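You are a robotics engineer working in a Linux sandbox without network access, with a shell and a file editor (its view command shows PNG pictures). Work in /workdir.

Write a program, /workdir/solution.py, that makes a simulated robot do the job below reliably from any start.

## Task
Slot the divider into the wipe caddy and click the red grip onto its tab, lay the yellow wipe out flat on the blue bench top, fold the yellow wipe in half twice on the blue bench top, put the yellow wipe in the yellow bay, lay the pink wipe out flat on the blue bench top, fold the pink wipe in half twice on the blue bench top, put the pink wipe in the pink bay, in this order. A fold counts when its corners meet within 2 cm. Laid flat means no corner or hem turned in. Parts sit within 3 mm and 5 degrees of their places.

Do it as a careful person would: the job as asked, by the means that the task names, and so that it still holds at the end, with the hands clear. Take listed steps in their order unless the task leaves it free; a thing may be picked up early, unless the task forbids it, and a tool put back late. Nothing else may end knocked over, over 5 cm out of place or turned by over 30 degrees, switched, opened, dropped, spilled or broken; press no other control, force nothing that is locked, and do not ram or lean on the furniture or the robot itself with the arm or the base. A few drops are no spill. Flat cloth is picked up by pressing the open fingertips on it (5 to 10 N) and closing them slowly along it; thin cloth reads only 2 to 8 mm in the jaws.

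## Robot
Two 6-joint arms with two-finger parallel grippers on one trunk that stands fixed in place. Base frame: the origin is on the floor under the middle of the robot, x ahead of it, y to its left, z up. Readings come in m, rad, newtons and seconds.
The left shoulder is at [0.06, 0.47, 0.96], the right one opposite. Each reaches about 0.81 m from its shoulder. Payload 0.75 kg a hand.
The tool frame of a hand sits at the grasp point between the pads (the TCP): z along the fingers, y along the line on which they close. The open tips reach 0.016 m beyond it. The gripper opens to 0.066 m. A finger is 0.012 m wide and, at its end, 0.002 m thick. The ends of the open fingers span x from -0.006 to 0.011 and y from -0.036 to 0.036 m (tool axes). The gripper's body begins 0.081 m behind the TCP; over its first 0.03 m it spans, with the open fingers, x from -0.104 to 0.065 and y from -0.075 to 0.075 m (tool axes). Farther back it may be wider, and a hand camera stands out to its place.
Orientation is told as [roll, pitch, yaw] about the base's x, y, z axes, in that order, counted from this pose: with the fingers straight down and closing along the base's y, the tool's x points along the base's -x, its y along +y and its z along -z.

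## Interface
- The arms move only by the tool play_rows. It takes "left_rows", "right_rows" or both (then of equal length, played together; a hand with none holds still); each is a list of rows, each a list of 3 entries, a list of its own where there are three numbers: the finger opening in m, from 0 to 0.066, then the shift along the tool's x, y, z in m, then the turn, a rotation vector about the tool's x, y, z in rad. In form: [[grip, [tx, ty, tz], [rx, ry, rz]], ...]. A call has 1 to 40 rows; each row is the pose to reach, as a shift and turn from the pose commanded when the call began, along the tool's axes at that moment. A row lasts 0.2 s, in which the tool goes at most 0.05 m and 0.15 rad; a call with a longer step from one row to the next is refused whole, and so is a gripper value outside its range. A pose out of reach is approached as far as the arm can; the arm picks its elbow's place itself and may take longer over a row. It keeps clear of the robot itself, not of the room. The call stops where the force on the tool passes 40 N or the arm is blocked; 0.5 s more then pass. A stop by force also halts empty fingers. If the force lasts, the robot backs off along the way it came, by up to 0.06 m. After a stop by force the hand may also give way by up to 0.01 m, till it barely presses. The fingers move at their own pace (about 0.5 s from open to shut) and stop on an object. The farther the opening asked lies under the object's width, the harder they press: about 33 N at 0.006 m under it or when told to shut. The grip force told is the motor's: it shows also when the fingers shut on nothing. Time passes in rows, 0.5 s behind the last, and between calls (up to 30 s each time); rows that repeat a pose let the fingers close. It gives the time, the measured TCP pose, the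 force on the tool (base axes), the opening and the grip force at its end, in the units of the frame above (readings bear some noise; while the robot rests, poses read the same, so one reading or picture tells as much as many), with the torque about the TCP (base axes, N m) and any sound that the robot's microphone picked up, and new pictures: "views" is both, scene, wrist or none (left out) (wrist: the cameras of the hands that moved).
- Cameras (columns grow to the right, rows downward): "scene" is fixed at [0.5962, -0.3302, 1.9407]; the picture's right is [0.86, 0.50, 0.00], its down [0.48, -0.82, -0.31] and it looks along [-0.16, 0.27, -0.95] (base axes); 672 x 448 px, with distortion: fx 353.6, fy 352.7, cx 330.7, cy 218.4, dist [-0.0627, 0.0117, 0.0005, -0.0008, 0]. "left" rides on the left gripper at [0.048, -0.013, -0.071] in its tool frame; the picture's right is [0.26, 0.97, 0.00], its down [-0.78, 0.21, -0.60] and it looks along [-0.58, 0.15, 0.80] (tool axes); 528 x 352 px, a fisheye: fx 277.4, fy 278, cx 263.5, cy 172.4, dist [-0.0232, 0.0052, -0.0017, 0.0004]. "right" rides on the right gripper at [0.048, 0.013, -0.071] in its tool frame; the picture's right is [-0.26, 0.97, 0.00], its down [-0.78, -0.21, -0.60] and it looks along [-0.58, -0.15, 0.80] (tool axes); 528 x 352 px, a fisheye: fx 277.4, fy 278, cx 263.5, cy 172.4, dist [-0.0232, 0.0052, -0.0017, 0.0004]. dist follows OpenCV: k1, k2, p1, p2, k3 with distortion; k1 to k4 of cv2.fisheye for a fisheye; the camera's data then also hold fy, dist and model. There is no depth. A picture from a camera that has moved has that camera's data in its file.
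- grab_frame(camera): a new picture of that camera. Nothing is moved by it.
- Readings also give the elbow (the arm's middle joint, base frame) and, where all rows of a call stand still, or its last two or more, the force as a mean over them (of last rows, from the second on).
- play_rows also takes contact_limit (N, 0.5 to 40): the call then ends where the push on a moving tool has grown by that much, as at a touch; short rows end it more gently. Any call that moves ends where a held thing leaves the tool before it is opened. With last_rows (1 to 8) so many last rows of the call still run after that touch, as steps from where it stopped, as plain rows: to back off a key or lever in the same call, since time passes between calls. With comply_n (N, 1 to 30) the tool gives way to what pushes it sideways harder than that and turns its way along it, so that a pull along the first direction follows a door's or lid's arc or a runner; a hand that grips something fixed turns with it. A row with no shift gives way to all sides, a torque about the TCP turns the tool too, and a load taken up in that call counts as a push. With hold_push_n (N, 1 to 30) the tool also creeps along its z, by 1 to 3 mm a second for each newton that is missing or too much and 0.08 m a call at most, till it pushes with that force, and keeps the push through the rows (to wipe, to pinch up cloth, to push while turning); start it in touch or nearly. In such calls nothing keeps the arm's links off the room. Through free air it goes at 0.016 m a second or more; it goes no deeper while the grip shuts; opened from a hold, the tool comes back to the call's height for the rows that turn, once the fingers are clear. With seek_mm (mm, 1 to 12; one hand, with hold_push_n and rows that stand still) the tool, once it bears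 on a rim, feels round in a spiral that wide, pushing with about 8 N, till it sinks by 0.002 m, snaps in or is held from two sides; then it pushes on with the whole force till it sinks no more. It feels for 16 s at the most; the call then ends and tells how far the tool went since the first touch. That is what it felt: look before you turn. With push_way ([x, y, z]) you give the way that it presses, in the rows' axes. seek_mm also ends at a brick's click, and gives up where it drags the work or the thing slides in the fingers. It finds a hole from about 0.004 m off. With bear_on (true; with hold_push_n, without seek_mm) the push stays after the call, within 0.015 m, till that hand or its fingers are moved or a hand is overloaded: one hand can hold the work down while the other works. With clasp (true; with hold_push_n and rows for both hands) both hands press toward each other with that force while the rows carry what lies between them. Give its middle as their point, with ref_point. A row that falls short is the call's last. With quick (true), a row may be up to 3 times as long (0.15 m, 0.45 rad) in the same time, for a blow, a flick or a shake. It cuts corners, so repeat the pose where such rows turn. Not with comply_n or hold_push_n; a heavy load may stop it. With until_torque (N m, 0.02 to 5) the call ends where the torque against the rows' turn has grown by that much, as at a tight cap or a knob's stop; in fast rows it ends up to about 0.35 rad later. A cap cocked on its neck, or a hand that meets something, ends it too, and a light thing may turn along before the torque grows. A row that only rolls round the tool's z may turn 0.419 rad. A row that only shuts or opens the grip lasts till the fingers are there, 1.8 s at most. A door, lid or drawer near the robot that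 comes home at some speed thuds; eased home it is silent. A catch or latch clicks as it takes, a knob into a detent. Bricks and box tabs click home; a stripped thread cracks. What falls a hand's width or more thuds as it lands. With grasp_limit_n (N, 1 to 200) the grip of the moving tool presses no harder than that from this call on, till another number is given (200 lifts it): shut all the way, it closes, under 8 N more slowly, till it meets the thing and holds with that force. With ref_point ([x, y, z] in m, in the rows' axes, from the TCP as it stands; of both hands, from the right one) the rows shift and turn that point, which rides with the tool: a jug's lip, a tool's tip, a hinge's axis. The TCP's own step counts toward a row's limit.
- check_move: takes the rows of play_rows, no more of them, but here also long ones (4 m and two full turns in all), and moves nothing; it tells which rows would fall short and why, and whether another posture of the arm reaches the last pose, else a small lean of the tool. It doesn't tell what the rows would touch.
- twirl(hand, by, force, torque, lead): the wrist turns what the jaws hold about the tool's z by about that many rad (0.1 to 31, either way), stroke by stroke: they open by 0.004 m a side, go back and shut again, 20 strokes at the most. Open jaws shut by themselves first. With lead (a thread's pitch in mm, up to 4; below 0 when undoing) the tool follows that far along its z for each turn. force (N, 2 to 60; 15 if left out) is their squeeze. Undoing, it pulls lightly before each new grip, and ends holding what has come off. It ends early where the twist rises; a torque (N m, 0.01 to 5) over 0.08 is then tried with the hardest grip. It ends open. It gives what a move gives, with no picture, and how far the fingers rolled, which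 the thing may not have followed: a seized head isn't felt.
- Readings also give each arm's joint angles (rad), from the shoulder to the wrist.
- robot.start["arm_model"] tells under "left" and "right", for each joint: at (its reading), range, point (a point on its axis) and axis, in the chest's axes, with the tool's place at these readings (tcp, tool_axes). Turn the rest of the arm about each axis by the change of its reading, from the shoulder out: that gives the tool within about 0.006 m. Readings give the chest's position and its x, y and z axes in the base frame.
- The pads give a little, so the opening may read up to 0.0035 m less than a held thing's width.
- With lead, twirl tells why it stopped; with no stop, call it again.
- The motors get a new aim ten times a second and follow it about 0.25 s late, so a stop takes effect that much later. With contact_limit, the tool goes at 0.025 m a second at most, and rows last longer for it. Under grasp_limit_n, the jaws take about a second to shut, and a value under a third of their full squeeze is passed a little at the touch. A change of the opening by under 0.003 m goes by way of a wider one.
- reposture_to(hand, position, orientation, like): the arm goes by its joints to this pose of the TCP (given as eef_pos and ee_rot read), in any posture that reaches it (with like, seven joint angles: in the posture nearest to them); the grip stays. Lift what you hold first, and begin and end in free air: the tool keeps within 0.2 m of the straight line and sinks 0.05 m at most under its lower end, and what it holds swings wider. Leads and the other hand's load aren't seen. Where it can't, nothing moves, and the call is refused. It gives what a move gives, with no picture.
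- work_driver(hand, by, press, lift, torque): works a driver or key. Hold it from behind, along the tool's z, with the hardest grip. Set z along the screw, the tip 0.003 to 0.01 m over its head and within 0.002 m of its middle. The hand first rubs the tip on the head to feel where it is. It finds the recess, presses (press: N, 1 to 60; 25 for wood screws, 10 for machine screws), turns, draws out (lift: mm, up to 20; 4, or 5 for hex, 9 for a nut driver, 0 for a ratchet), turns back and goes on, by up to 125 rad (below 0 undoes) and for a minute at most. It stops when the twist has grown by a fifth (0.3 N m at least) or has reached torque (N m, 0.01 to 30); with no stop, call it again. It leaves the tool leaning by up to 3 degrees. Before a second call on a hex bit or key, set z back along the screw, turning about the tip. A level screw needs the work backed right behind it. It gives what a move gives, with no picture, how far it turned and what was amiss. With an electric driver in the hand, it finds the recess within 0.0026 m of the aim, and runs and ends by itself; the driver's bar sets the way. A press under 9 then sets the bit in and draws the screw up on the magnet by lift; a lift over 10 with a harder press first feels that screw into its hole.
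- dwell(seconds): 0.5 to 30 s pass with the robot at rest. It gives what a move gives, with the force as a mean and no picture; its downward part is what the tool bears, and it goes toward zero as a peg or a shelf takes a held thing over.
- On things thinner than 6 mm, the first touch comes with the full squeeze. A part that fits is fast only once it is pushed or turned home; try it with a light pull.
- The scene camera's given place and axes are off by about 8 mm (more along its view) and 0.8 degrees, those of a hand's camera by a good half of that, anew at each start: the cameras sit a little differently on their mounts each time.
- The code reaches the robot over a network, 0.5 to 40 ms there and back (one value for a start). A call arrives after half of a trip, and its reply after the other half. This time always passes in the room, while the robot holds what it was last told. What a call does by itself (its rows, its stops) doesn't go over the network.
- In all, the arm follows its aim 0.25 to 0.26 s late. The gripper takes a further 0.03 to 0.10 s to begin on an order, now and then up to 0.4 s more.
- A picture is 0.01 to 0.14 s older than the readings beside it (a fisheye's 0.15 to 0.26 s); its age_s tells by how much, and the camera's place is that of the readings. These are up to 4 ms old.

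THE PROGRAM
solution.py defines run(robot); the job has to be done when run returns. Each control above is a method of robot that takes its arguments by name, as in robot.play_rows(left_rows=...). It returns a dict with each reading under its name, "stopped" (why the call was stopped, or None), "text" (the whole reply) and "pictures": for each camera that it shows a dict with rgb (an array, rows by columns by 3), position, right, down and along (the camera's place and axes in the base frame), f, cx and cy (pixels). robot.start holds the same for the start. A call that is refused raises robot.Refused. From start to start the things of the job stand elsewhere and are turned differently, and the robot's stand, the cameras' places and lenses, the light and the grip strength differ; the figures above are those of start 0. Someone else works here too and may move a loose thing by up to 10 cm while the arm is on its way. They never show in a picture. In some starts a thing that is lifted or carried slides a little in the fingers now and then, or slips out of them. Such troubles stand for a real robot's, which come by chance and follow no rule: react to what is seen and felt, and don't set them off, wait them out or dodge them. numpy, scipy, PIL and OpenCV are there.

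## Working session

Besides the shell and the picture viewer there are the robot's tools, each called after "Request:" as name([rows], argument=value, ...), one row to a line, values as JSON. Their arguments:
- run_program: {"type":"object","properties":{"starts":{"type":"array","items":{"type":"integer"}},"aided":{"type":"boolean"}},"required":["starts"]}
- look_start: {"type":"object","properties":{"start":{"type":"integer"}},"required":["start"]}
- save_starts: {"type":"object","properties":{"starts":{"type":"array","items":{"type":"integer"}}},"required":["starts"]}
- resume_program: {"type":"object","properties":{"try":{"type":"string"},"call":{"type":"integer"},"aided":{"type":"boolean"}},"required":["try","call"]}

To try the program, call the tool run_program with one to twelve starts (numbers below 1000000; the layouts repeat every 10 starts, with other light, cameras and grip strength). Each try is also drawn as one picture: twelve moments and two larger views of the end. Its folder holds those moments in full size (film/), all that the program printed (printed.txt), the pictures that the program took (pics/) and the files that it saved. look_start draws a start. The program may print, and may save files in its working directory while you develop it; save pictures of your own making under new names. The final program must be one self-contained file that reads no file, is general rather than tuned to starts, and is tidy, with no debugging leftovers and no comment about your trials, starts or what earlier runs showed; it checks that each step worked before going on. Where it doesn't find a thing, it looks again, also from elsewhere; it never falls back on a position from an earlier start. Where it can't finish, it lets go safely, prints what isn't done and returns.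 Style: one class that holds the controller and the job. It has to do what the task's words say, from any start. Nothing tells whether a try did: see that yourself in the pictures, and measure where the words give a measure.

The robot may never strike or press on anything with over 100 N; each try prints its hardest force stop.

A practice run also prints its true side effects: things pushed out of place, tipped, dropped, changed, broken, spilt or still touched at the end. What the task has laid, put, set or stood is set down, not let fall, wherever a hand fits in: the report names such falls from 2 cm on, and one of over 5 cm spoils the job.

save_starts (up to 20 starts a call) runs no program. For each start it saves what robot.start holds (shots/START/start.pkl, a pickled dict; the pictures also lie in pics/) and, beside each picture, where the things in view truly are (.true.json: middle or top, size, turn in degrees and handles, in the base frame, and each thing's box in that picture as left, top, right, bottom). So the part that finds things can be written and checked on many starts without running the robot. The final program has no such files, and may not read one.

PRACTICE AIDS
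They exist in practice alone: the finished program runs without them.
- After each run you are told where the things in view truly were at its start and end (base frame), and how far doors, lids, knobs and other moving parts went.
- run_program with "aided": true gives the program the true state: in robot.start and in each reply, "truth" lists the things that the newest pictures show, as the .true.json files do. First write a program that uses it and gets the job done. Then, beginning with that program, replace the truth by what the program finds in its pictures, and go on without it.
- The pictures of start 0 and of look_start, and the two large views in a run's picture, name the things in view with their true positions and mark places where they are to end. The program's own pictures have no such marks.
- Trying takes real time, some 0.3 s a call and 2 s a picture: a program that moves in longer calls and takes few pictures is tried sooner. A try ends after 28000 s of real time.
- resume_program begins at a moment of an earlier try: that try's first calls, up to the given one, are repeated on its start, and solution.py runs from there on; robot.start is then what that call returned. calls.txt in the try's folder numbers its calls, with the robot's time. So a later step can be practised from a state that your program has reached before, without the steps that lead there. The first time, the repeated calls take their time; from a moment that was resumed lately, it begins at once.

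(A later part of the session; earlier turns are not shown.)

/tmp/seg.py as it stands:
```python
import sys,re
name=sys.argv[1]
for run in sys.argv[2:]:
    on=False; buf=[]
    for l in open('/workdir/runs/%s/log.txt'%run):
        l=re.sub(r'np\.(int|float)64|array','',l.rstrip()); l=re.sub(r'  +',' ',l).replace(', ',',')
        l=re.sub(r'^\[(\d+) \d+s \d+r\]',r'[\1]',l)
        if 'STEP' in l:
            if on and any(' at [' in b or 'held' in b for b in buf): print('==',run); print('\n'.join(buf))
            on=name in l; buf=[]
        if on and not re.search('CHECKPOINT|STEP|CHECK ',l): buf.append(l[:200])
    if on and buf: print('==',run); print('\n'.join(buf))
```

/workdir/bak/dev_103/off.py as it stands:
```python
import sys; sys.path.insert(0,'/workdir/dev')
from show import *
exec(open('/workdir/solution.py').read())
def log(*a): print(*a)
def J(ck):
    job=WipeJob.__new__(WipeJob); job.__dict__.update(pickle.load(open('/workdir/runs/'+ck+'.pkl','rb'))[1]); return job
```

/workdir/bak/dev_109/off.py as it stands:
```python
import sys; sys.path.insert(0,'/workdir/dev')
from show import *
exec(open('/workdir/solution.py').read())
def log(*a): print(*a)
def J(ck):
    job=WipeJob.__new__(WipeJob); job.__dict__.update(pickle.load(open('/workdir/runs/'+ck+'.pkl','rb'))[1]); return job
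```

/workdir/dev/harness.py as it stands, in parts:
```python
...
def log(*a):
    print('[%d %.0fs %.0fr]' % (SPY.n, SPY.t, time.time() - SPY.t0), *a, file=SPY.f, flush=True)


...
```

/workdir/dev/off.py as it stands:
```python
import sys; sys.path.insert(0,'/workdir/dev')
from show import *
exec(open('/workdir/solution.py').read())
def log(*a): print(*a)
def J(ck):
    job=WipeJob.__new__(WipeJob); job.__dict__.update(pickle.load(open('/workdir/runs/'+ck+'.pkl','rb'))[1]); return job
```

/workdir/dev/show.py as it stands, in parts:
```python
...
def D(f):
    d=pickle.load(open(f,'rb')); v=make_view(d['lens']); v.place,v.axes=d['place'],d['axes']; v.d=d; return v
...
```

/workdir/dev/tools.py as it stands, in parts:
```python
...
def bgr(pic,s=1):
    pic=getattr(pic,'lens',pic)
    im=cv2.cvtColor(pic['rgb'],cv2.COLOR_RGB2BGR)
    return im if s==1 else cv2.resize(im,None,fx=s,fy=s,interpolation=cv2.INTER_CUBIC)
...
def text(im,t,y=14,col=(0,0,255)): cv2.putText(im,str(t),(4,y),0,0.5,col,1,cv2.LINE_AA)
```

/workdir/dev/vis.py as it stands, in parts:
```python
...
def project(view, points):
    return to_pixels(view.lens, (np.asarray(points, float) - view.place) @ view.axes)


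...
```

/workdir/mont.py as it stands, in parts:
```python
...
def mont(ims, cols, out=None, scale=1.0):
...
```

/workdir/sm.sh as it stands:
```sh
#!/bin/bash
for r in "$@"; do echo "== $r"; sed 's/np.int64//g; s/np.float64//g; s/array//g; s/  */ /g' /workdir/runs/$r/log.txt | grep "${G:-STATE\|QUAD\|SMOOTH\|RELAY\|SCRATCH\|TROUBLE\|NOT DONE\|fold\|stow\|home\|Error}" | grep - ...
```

```bash
cd /workdir; for r in 10 14 18 19; do grep "stroked" runs/112_start$r/log.txt | sed 's/np.int64//g; s/, /,/g; s/^\[\([0-9]*\) .*r\]/\1/' | cut -c1-200; done; sed -n 300,316p runs/112_start19/calls.txt | cut -c1-200; for r in 10 14 18; do python3 /tmp/seg.py stow 112_start$r | grep -v QUAD; done
```

```text
178 stroked {'left': ([-0.4,-2.6,-0.5],(1,[-5,21,3])),'right': ([-0.9,4.9,1.4],(0,[-13,-7,1]))}
376 stroked {'left': ([-2.2,-1.4,-0.1],(3,[-3,5,9])),'right': ([-3.1,6.1,1.5],(0,[-21,-17,13]))}
608 stroked {'left': ([-1.0,-1.7,0.0],(0,[-11,13,1])),'right': ([-1.2,5.2,1.3],(3,[-7,-14,1]))}
182 stroked {'left': ([-4.5,-4.1,-0.3],(1,[-5,11,9])),'right': ([-3.6,6.5,1.2],(2,[-6,-21,10]))}
224 stroked {'left': ([-1.9,-2.4,-0.1],(0,[-8,9,14])),'right': ([-2.2,5.2,-0.0],(3,[-7,-5,8]))}
234 stroked {'left': ([-8.9,-8.2,-0.9],(1,[-9,15,1])),'right': ([-10.8,11.8,0.0],(2,[1,-5,10]))}
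449 stroked {'left': ([-2.3,-4.0,0.0],(2,[-9,22,4])),'right': ([-1.8,3.4,0.2],(3,[-13,-6,1]))}
459 stroked {'left': ([-5.2,-10.1,-0.6],(1,[-9,12,1])),'right': ([-9.6,15.5,0.1],(0,[1,-7,1]))}
188 stroked {'left': ([-0.7,-0.4,0.3],(1,[2,8,10])),'right': ([-4.9,4.8,0.4],(2,[-5,-12,4]))}
471 stroked {'left': ([-0.6,-1.4,0.1],(0,[-6,6,1])),'right': ([-6.4,6.6,0.7],(1,[-2,-22,1]))}
210 stroked {'left': ([-0.8,-2.8,-0.4],(1,[-3,14,11])),'right': ([-2.5,5.0,0.7],(2,[-10,-12,9]))}
243 stroked {'left': ([-0.1,-2.1,-0.3],(0,[-7,10,13])),'right': ([-2.6,3.0,0.9],(3,[-9,-10,0]))}
300 532.2 s grab_frame
301 533.8 s play_rows
302 533.8 s grab_frame
303 533.8 s grab_frame
304 535.2 s play_rows
305 535.2 s grab_frame
306 535.2 s grab_frame
307 536.6 s play_rows
308 538.1 s play_rows
309 539.5 s play_rows
310 541.8 s play_rows
311 542.9 s play_rows
312 544.3 s play_rows
313 549.0 s play_rows
314 549.0 s grab_frame
315 549.1 s grab_frame
316 552.2 s play_rows
== 112_start10
[260] corner 2 -7 truth (1,[0,5,4])
[261] down {'right': ([-1.7,-1.6,0.3],(0.0))}
[263] STOP stopped in row 6 (right hand): the held thing left the tool; the commanded pose is now the measured one
[265] pinched [0.0019]
[266] held [[12,14,37],[7,-4,9],[9,2,6],[8,4,28]]
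[269] hang [[-4,9,36],[11,-6,9],[6,-1,6],[4,-1,28]]
[271] down [[0,14,39],[15,-1,12],[10,5,9],[8,5,31]]
[275] STATE yellow [[424,-299,43],[431,-321,14],[426,-310,5],[422,-315,33]] open 0.25 top 43 sides [19,37,15,29] xy 23 3d 40
[281] STATE yellow [[429,-305,31],[431,-326,7],[430,-317,7],[424,-318,17]] open 0.26 top 31 sides [20,32,9,12] xy 21 3d 32
[282] STATE pink [[605,476,5],[536,430,5],[515,291,37],[682,417,5]] open 0.27 top 58 sides [97,83,144,212] xy 209 3d 212
== 112_start10
[690] corner 6 1 truth (1,[5,1,1])
[691] down {'right': ([-1.2,-2.0,0.5],(0.0))}
[694] pinched [0.0027]
[695] held [[-3,-11,3],[-4,-12,-9],[-16,36,12],[8,14,9]]
[698] hang [[5,8,10],[-1,-7,-8],[73,13,-266],[26,1,-267]]
[700] down [[4,10,9],[-4,-7,-2],[211,145,-15],[172,161,-5]]
[704] STATE pink [[484,-303,22],[494,-316,13],[703,-163,1],[664,-147,11]] open 0.3 top 78 sides [238,19,259,43] xy 260 3d 261
[705] STATE pink [[484,-303,22],[494,-316,13],[703,-163,1],[664,-147,11]] open 0.3 top 78 sides [238,19,259,43] xy 260 3d 261
== 112_start14
[323] corner 0 0 truth (3,[1,8,16])
[324] down {'right': ([-0.2,-0.4,-0.6],(0.0))}
[327] pinched [0.0018]
[328] held [[2,-9,4],[10,11,-14],[2,-8,15],[1,-10,6]]
[331] hang [[11,-7,7],[5,-47,-228],[10,-6,19],[12,-8,10]]
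[333] down [[14,-2,7],[-97,73,-11],[13,-1,18],[15,-3,9]]
[337] STATE yellow [[376,-362,17],[263,-289,5],[366,-373,24],[367,-373,22]] open 0.26 top 55 sides [15,135,134,2] xy 135 3d 135
[338] STATE yellow [[376,-362,17],[263,-289,5],[366,-373,24],[367,-373,22]] open 0.26 top 55 sides [15,135,134,2] xy 135 3d 135
[338] FORCED
[339] STATE pink [[546,450,7],[479,368,5],[459,247,27],[620,361,12]] open 0.26 top 63 sides [116,106,125,198] xy 221 3d 222
== 112_start14
[541] corner 2 -1 truth (2,[9,6,2])
[542] down {'right': ([-0.3,-1.8,-0.6],(0.0))}
[544] STOP stopped in row 5 (right hand): the held thing left the tool; the commanded pose is now the measured one
[546] pinched [0.0018]
[547] held [[10,9,36],[7,8,-14],[8,-1,19],[9,4,29]]
[550] hang [[1,-2,35],[-46,3,-231],[-3,-8,15],[0,-5,27]]
[552] down [[12,7,32],[44,60,-11],[7,1,17],[11,6,27]]
[556] STATE pink [[451,-361,25],[484,-303,5],[454,-370,10],[449,-362,24]] open 0.24 top 40 sides [2,70,74,17] xy 73 3d 74
[562] STATE pink [[449,-364,17],[484,-303,5],[452,-366,8],[447,-363,15]] open 0.25 top 40 sides [3,71,71,9] xy 71 3d 71
[562] FORCED
== 112_start18
[277] corner -1 0 truth (0,[6,2,4])
[278] down {'right': ([-0.1,-2.0,0.2],(0.0))}
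[281] pinched [0.0036]
[282] held [[0,-10,8],[7,10,0],[3,-8,22],[10,15,17]]
[285] hang [[10,-4,13],[-2,9,1],[0,4,27],[-7,21,6]]
[287] down [[9,-4,17],[-4,9,5],[0,3,33],[-10,14,18]]
[291] STATE yellow [[484,-215,21],[471,-198,14],[480,-207,34],[468,-194,23]] open 0.26 top 36 sides [26,23,24,21] xy 26 3d 26
[297] STATE yellow [[490,-216,12],[473,-199,8],[486,-206,23],[471,-192,14]] open 0.26 top 29 sides [31,24,21,22] xy 31 3d 31
[298] STATE pink [[652,631,1],[576,561,6],[556,461,5],[668,536,5]] open 0.24 top 58 sides [96,103,102,135] xy 195 3d 195
== 112_start18
[553] corner 2 1 truth (0,[3,4,7])
[554] down {'right': ([-3.1,-1.6,0.3],(0.0))}
[557] pinched [0.0015]
[558] held [[1,-8,3],[4,-1,10],[5,2,13],[1,-7,-1]]
[561] hang [[-7,-2,2],[-42,1,-255],[6,113,-241],[-4,-2,-1]]
[563] down [[-2,1,9],[117,-131,-11],[149,-36,16],[-1,1,5]]
[567] STATE pink [[542,-80,14],[659,-219,5],[690,-124,32],[544,-82,11]] open 0.23 top 73 sides [4,182,104,153] xy 182 3d 182
[568] STATE pink [[542,-80,14],[659,-219,5],[690,-124,32],[544,-82,11]] open 0.23 top 73 sides [4,182,104,153] xy 182 3d 182
[568] FORCED
[569] fit_caddy 116 98 [-2.3 -2.3 2.3]
[569] trays {'white': ([ 0.3923,0.5455,-1.5708]),'black': ([0.6364,0.4671,1.501 ])} {'white wash tray': ([0.4,0.545,0.752],-90.0),'black wash tray': ([0.642,0.469,0.752],-95.0)}
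[570] tray black [0.6364 0.4671 1.501 ] [0.6339 0.4303 1.501 ] left 0.0
[575] rim 0.0034 [-0.9 -0.3 -0.4]
[577] rim 0.0034 [ 0.7 7.6 -0.7]
[582] fit_caddy 116 98 [-0. 0. -0.3]
[582] trays {'white': ([ 0.3924,0.5455,-1.5708]),'black': ([0.6364,0.4409,1.5359])} {'white wash tray': ([0.4,0.545,0.752],-90.0),'black wash tray': ([0.642,0.443,0.752],-93.0)}
```

```bash
cd /workdir && python3 - <<'E'
import sys,glob,re,os
sys.path.insert(0,'/workdir/dev')
from show import *
ims=[]
for r in (10,14,18,19):
    run='112_start%d'%r
    ns=[int(re.match(r'\[(\d+)',l).group(1)) for l in open('/workdir/runs/%s/log.txt'%run) if 'stroked' in l]
    for n in ns[:3]:
        for k,c in ((n-1,'left'),(n,'right')):
            f='/workdir/runs/%s/dbg/%d_%s.pkl'%(run,k,c)
            if not os.path.exists(f): 
                g=glob.glob('/workdir/runs/%s/dbg/*%d_%s.pkl'%(run,k,c))
                if not g: continue
                f=g[0]
            v=D(f); im=bgr(v).copy()[::-1,::-1][40:260,150:400].copy(); text(im,'%d:%d%s'%(r,k,c[0])); ims.append(im)
mont(ims,6,'/workdir/v/m.png',1.0)
E
```

```text
(no output)
```

View /workdir/v/m.png

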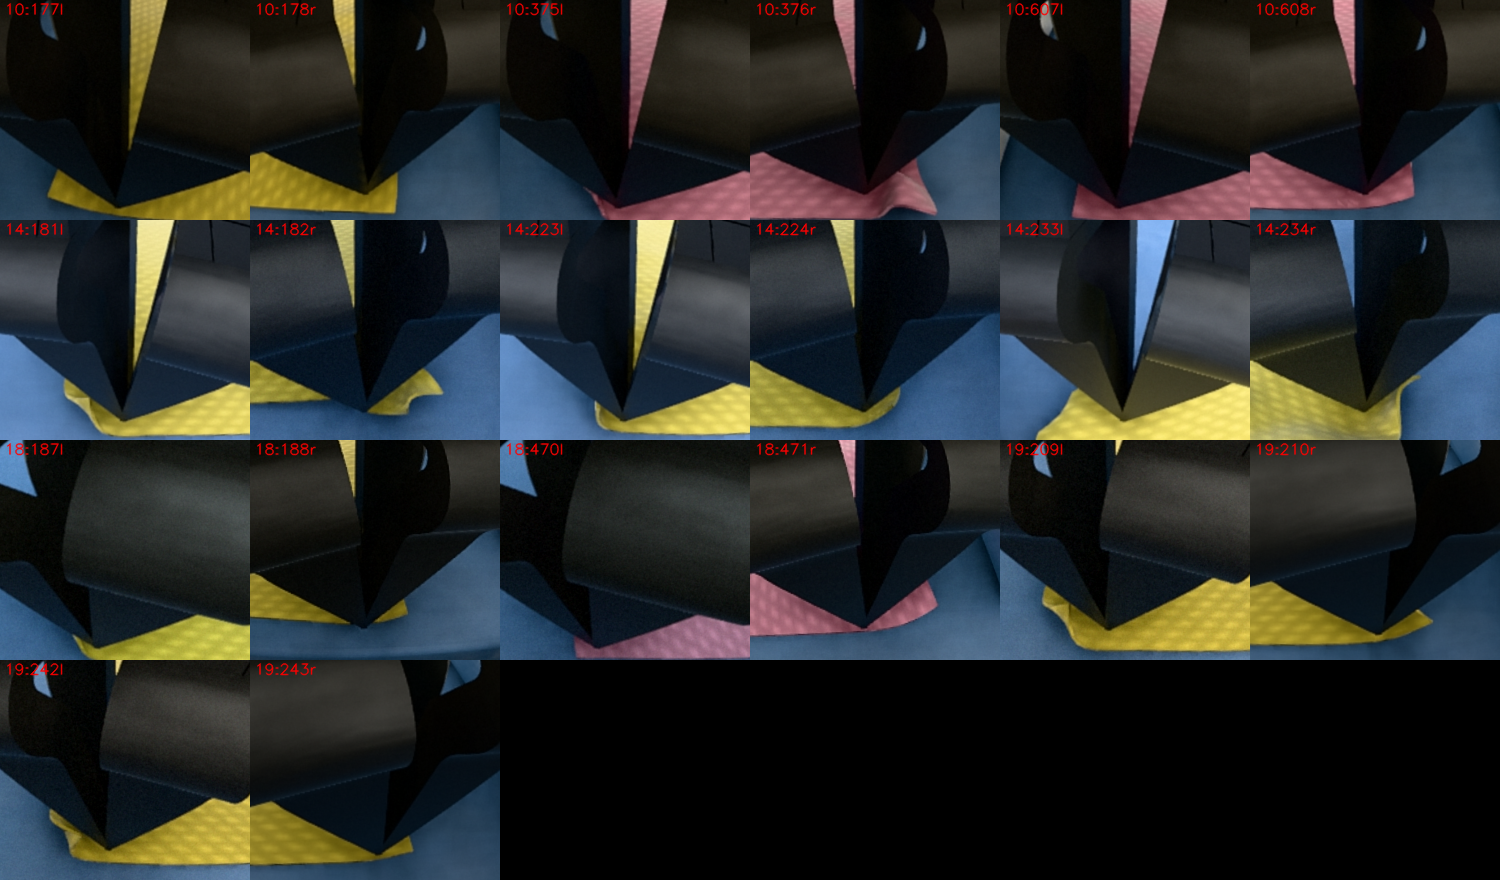

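```bash
cd /workdir && sed 's/np.int64//g; s/np.float64//g; s/array//g; s/  */ /g' runs/112_start10/log.txt | awk -F'[][ ]' '$2>=705 && $2<=750' | cut -c1-170; sed 's/np.int64//g; s/np.float64//g; s/array//g; s/  */ /g' runs/112_start18/log.txt | awk -F'[][ ]' '$2>=298 && $2<=400' | cut -c1-150; grep -n "def carry" -A32 dev/core.py; grep -n "def park" -A22 dev/core.py; grep -l "held \[" runs/*/log.txt | while read f; do echo $f; grep -A8 "held \[" $f | grep "held\|STATE" | sed 's/np.int64//g; s/, /,/g' | cut -c1-170; done 2>/dev/null | head -50
```

```text
[705 1307s 4968r] STATE pink [[484, -303, 22], [494, -316, 13], [703, -163, 1], [664, -147, 11]] open 0.3 top 78 sides [238, 19, 259, 43] xy 260 3d 261
[705 1307s 4968r] QUAD None
[705 1307s 4968r] CHECKPOINT shape
[705 1307s 4968r] CHECK lies_in_bay False
[705 1307s 4968r] STEP pink lay_out
[705 1307s 4968r] edges []
[705 1307s 4968r] SCRATCH
[706 1307s 4969r] fit_caddy 100 76 [ 0.5 1.8 -18.3]
[706 1307s 4969r] grab right [ 504. -292. 742.] 0.0 0.0 (0, [-20, -11, 22])
[710 1315s 4977r] down {'right': ([2.4, -3.1, 5.0], (0.0))}
[713 1321s 5013r] pinched [0.0021]
[717 1327s 5029r] fit_caddy 98 73 [ 3.9 -3.5 16.9]
[717 1327s 5029r] grab right [ 508. -284. 742.] 0.0 0.0 (1, [-17, -27, 15])
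[721 1334s 5044r] down {'right': ([10.1, 0.4, 15.7], (0.0))}
[724 1341s 5071r] pinched [0.0025]
[728 1348s 5087r] fit_caddy 95 77 [-0.5 -0.4 -3.5]
[728 1348s 5087r] grab right [ 510. -296. 742.] 0.0 0.0 (1, [-11, -26, 16])
[732 1355s 5099r] down {'right': ([1.5, 0.3, 4.6], (0.0))}
[735 1370s 5189r] pinched [0.0034]
[739 1381s 5231r] fit_caddy 96 77 [ 3.5 -2.1 1.5]
[739 1381s 5232r] grab right [ 510. -296. 742.] 0.0 0.0 (1, [-12, -27, 18])
[743 1389s 5248r] down {'right': ([1.7, -2.4, 5.4], (0.0))}
[746 1399s 5296r] pinched [0.0023]
[749 1410s 5328r] TROUBLE the wipe does not hang out
[298 535s 1825r] STATE pink [[652, 631, 1], [576, 561, 6], [556, 461, 5], [668, 536, 5]] open 0.24 top 58 sides [96, 103, 102, 135] xy 195 3d 195
[298 535s 1825r] QUAD ([[556, 410], [662, 453], [688, 582], [584, 676]], 'sides', [114, 132, 140, 267], 'gaps', [31, 3, 6, 25], 'bends', [16, 5, 14, 1
[298 535s 1825r] CHECKPOINT shape
[298 535s 1825r] STEP pink lay_out
[298 535s 1825r] edges []
[298 535s 1825r] SCRATCH
[299 535s 1826r] fit_caddy 151 131 [ 3.4 2.3 -2.5]
[299 535s 1826r] grab left [606. 636. 742.] 0.0 0.0 (0, [46, -5, 1])
[303 543s 1842r] down {'left': ([-0.7, 0.0, -2.2], (0.0))}
[306 554s 1888r] pinched [0.0061]
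[310 575s 1972r] length 0.261 [[-4, -10, -27], [17, 66, -191], [-42, 31, -268], [-18, -37, -121]]
[316 591s 2019r] fit_caddy 152 131 [ 0. -0. 0.1]
[316 591s 2019r] grab left [364. 164. 742.] 0.0 0.0 (2, [31, -11, 1])
[320 600s 2034r] down {'left': ([-1.7, 0.2, -0.5], (0.0))}
[323 610s 2083r] pinched [0.0034]
[327 628s 2151r] length 0.261 [[-77, 77, -247], [17, -6, -162], [10, -4, 4], [-5, 20, -250]]
[333 644s 2197r] fit_caddy 152 131 [ 0. 0. -0.]
[333 644s 2197r] grab left [380. 156. 742.] 0.0 0.0 (3, [30, -12, 9])
[337 653s 2218r] down {'left': ([-1.8, -1.3, -0.6], (0.0))}
[340 658s 2263r] pinched [0.003]
[344 676s 2334r] length 0.239 [[8, 47, -28], [36, 72, -150], [-20, 62, -233], [6, -2, 26]]
[350 693s 2401r] fit_caddy 151 132 [-0. -0. 0.]
[350 693s 2401r] grab left [390. 158. 742.] 0.0 0.0 (2, [15, -14, 1])
[354 702s 2415r] down {'left': ([-1.9, -0.8, -0.5], (0.0))}
[357 712s 2464r] pinched [0.0036]
[361 730s 2541r] length 0.231 [[-74, 82, -213], [13, 12, -103], [11, -5, 13], [-19, 44, -228]]
[367 744s 2612r] catch right scene->wrist [ 2. -3.] out -0.82 truth (3, [8, 0, 1])
[368 746s 2619r] down {'right': ([-1.2, 1.0, 6.2], (0.66))}
[371 750s 2640r] pinched [0.0019]
[379 759s 2686r] span 0.262 reached 0.2502 [0.0036, 0.0023] yaws [-0.0, -0.0] [[-53, -3, -249], [-9, 156, -116], [12, 126, 8], [-6, -118, -24]]
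[388 781s 2781r] catch right scene->wrist [-1. -5.] out -2.41 truth (3, [118, 8, 2])
[389 784s 2792r] TEXT ['right hand out of reach, approached as far as the arm can: row 11 (row 11: joint 6 at its end (1 is at the shoulder); short by
[389 784s 2792r] down {'right': ([0.3, 0.0, 29.5], (0.58))}
[389 784s 2792r] TROUBLE the fingers have met something
[397 806s 2882r] STATE pink [[424, 258, 1], [312, 272, 31], [330, 224, 27], [442, 230, 1]] open 0.23 top 52 sides [33, 117, 51, 115] xy 137 3d 140
[397 806s 2882r] QUAD ([[243, 167], [398, 145], [464, 246], [241, 258]], 'sides', [157, 120, 223, 92], 'gaps', [15, 15, 26, 3], 'bends', [7, 3, 25, 1]
[397 806s 2882r] CHECKPOINT shape
[397 806s 2882r] CHECK lies_flat False
[397 806s 2882r] STEP pink lay_out
[397 806s 2882r] edges []
[397 806s 2882r] SCRATCH
[398 806s 2884r] fit_caddy 152 132 [-0. -0. -0.1]
[398 806s 2884r] grab left [426. 220. 742.] 0.0 0.0 (3, [16, 10, 1])
237:    def carry(self, routes, speed=0.15, lean=0.0, **options):
238-        """Takes the fingertips together through equally long lists of (x, y, z, yaw), leaning as needed."""
239-        marks = {hand: np.vstack([np.r_[self.tip(hand), self.yaw(hand)], route]) for hand, route in routes.items()}
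240-        for hand, table in marks.items():
241-            bearings = np.array([self.bearing(hand, mark[:3]) for mark in table])
242-            table[:, 3] = bearings + wrap(table[:, 3] - bearings)
243-        legs = np.max([np.maximum(np.linalg.norm(np.diff(table[:, :3], axis=0), axis=1) / (0.2 * speed),
244-                                  np.abs(np.diff(table[:, 3])) / 0.12) for table in marks.values()], 0)
245-        counts = np.maximum(np.ceil(legs - 0.01), 1)
246-        steps = np.concatenate([k + np.arange(1, count + 1) / count for k, count in enumerate(counts)])
247-        paths = {}
248-        for hand, table in marks.items():
249-            poses = [self.stance(hand, mark[:3], mark[3], least=lean) for mark in between(table, np.r_[0, steps])]
250-            if any(pose is None for pose in poses):
251-                raise RuntimeError("the %s hand cannot reach" % hand)
252-            rest = turn_of(self.target(hand)[1] @ poses[0][1].T)
253-            paths[hand] = []
254-            for k, (position, axes) in enumerate(poses[1:]):
255-                eased = turn(rest * max(0, 1 - (k + 1) / 10)) @ axes
256-                paths[hand].append(self.joints(hand, position + TIP * (axes - eased)[:, 2], eased))
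257-        if self.play(paths, **options):
258-            raise RuntimeError("the move was stopped")
259-
260-    def set_grip(self, grips, rows=1, hold=0, **options):
261-        """Takes the fingers evenly to these openings, over so many rows."""
262-        return self.play({hand: [self.goal[hand]] * rows for hand in grips}, hold=hold, grips={
263-            hand: np.linspace(self.grip[hand], end, rows + 1)[1:] for hand, end in grips.items()},
264-            pushes=dict(self.push), **options)
265-
266-    def anchor(self, hand):
267-        """Makes the robot's command equal to the tracked one again; only in free air."""
268-        position, axes = self.aim(hand)
269-        try:
274:    def park(self, hands=HANDS, aside=0.0):
275-        """Takes the hands out of the scene camera's way."""
276-        poses = {hand: (self.shoulder[hand] + [0.19 - aside / 2, (0.08 + aside) * SIDE[hand], 0.08], attitude(0.4 * SIDE[hand]))
277-                 for hand in hands}
278-        poses = {hand: pose for hand, pose in poses.items() if np.linalg.norm(pose[0] - self.target(hand)[0]) > 0.02}
279-        if poses:
280-            self.swing(poses)
281-
282-    # ------------------------------------------------------------ looking
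283-
284-    def look(self, camera):
285-        """A new view with the calibrated pose of its camera; a hand should have come to rest."""
286-        view = make_view(self.robot.grab_frame(camera=camera)["pictures"][camera])
287-        if camera == "scene":
288-            view.place, view.axes = self.scene_pose
289-        else:
290-            view.joints = self.read_joints(camera)
291-            view.place, view.axes = self.camera_pose(camera, view.joints, self.offset[camera], self.mount[camera])
292-        return view
293-
294-    def camera_pose(self, hand, q, offset, mount):
295-        position, axes = self.forward(hand, q + offset)
296-        return position + axes @ mount[0], axes @ mount[1]
runs/068_start1/log.txt
[145 263s 32r] held [[256,-7,-7],[-7,4,-4],[-6,2,-5],[260,-4,-12]]
runs/075_start1/log.txt
[145 267s 34r] held [[[270,-119,-8],[-1,-123,14],[-9,-130,2],[274,-116,-14]],[[265,2,-8],[-6,-2,14],[-14,-9,2],[269,5,-14]]]
runs/076_start1/log.txt
[149 274s 56r] held [[264,4,-6],[-8,-9,10],[-9,-7,6],[268,7,-11]]
[169 295s 110r] STATE yellow [[527,-82,2],[577,-99,4],[569,-90,5],[528,-79,1]] open 0.3 top 19 sides [3,53,12,43] xy 53 3d 53
runs/077_start1/log.txt
[149 269s 58r] held [[268,1,-5],[-9,-8,-2],[-12,-9,3],[271,3,-11]]
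[169 292s 153r] STATE yellow [[501,-58,7],[478,-46,34],[475,-55,41],[503,-56,2]] open 0.24 top 41 sides [6,37,12,48] xy 28 3d 48
runs/078_start1/log.txt
[156 284s 82r] held [[235,-1,-6],[-8,-14,8],[-7,-10,7],[239,1,-12]]
[173 302s 132r] STATE yellow [[546,-65,3],[566,-71,10],[459,-10,10],[548,-63,1]] open 0.27 top 28 sides [3,22,123,104] xy 123 3d 123
runs/079_start1/log.txt
[149 270s 48r] held [[263,2,-5],[-9,-9,13],[-9,-7,6],[267,5,-11]]
[171 302s 135r] STATE yellow [[410,-71,1],[407,-74,28],[413,-70,20],[373,-62,1]] open 0.27 top 29 sides [38,27,11,45] xy 41 3d 45
runs/081_start1/log.txt
[149 274s 73r] held [[263,3,-6],[-8,-8,13],[-12,-9,4],[268,5,-11]]
[149 274s 73r] CHECKPOINT held
[170 297s 144r] STATE yellow [[526,-73,4],[528,-78,9],[518,-68,15],[528,-70,2]] open 0.26 top 20 sides [4,7,15,17] xy 14 3d 17
runs/086_start2/log.txt
[228 418s 1248r] held [[263,6,-6],[-11,-6,4],[-13,-9,3],[269,12,-14]]
[245 436s 1329r] STATE yellow [[536,-26,8],[519,-30,25],[503,-28,34],[542,-21,1]] open 0.27 top 34 sides [10,24,18,52] xy 40 3d 52
[441 814s 2835r] held [[-3,0,14],[-8,-1,19],[266,1,-9],[268,6,-14]]
[458 833s 2933r] STATE pink [[521,-28,5],[530,-25,7],[523,-41,6],[526,-37,1]] open 0.26 top 20 sides [11,10,17,7] xy 17 3d 17
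runs/088_start2/log.txt
[227 410s 41r] held [[268,2,-12],[-6,-1,27],[-13,-7,6],[267,1,-14]]
[232 417s 72r] CHECKPOINT held
runs/095_start2/log.txt
[288 522s 190r] held [[-14,-18,-4],[-10,-14,5],[-12,-9,12],[-13,-20,-5]]
[302 546s 313r] STATE yellow [[532,-272,9],[549,-271,20],[536,-266,27],[538,-278,6]] open 0.24 top 36 sides [9,20,16,24] xy 17 3d 24
[310 559s 348r] STATE yellow [[531,-271,6],[551,-272,11],[538,-269,13],[539,-278,6]] open 0.25 top 31 sides [11,21,13,11] xy 20 3d 21
runs/096_start2/log.txt
[288 521s 132r] held [[185,24,-13],[177,33,-5],[176,26,-2],[185,21,-14]]
[302 553s 266r] STATE yellow [[662,-162,7],[665,-130,8],[665,-126,10],[680,-179,5]] open 0.24 top 36 sides [25,32,4,55] xy 55 3d 55
runs/104_start3/log.txt
[277 528s 1636r] held [[-10,-16,7],[-6,-12,2],[275,9,-14],[265,8,2]]
runs/104_start4/log.txt
[442 866s 3271r] held [[271,7,-14],[2,-4,13],[-2,-9,7],[268,46,-14]]
[485 954s 3683r] held [[0,-6,-5],[-7,39,12],[-17,82,15],[22,-1,-14]]
[494 977s 3787r] STATE yellow [[357,-361,8],[199,-187,21],[188,-131,4],[289,-184,11]] open 0.31 top 70 sides [190,235,60,114] xy 285 3d 285
[495 977s 3788r] STATE yellow [[357,-361,8],[199,-187,21],[188,-131,4],[289,-184,11]] open 0.31 top 70 sides [190,235,60,114] xy 285 3d 285
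runs/104_start5/log.txt
[305 570s 1395r] held [[-4,-4,6],[7,9,15],[278,-2,-6],[278,-1,-14]]
[348 645s 1606r] held [[-3,-12,13],[3,1,8],[-1,-8,-3],[0,-6,-4]]
[357 670s 1686r] STATE yellow [[474,-331,22],[469,-315,19],[475,-318,6],[475,-316,5]] open 0.26 top 28 sides [23,17,15,2] xy 17 3d 23
[363 681s 1709r] STATE yellow [[478,-335,19],[471,-316,14],[479,-318,6],[479,-316,5]] open 0.27 top 24 sides [24,21,11,2] xy 20 3d 24
runs/104_start7/log.txt
[280 512s 1414r] held [[282,6,-14],[276,20,-2],[-4,-8,3],[-4,-8,-6]]
runs/111_start1/log.txt
```

```bash
cd /workdir && python3 - <<'E'
import sys,glob,re,os
sys.path.insert(0,'/workdir/dev')
exec(open('/workdir/dev/off.py').read())
from show import mont,text
import cv2
L=[(10,225,232),(10,655,662),(14,281,295),(14,506,513),(18,235,249),(18,518,525),(19,290,297),(10,423,None)]
ims=[]
for r,a,b in L:
    for n,sel in ((a,min),(b,max)):
        if n is None: continue
        g=glob.glob('/workdir/runs/112_start%d/dbg/%d_right.pkl'%(r,n))
        if not g: continue
        v=D(g[0]); col='pink' if n>400 else 'yellow'
        C=np.array(v.d['truth'][col+' wipe']['own_corners']); o=np.argsort(C[:,2]) if sel is max else np.argsort(C[:,0]); c=C[o[:2]].mean(0)
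        u=np.linspace(0.05,-0.05,250); P=np.stack(np.broadcast_arrays(c[0]+u[:,None],c[1]+u[None,:],0.744),-1)
        px=project(v,P).astype(np.float32)
        im=cv2.remap(np.ascontiguousarray(v.d['rgb'][...,::-1]) if 'rgb' in v.d else v.rgb[...,::-1].copy(),px[...,0],px[...,1],cv2.INTER_CUBIC)
        for k in o[:2]:
            q=project(v,C[k]); d=np.linalg.norm(px-q,axis=-1); y,x=np.unravel_index(d.argmin(),d.shape); cv2.circle(im,(int(x),int(y)),3,(0,0,255),1)
        text(im,'%d:%d'%(r,n)); ims.append(im)
mont(ims,6,'/workdir/v/m.png',1.0)
E
```

```text
(no output)
```

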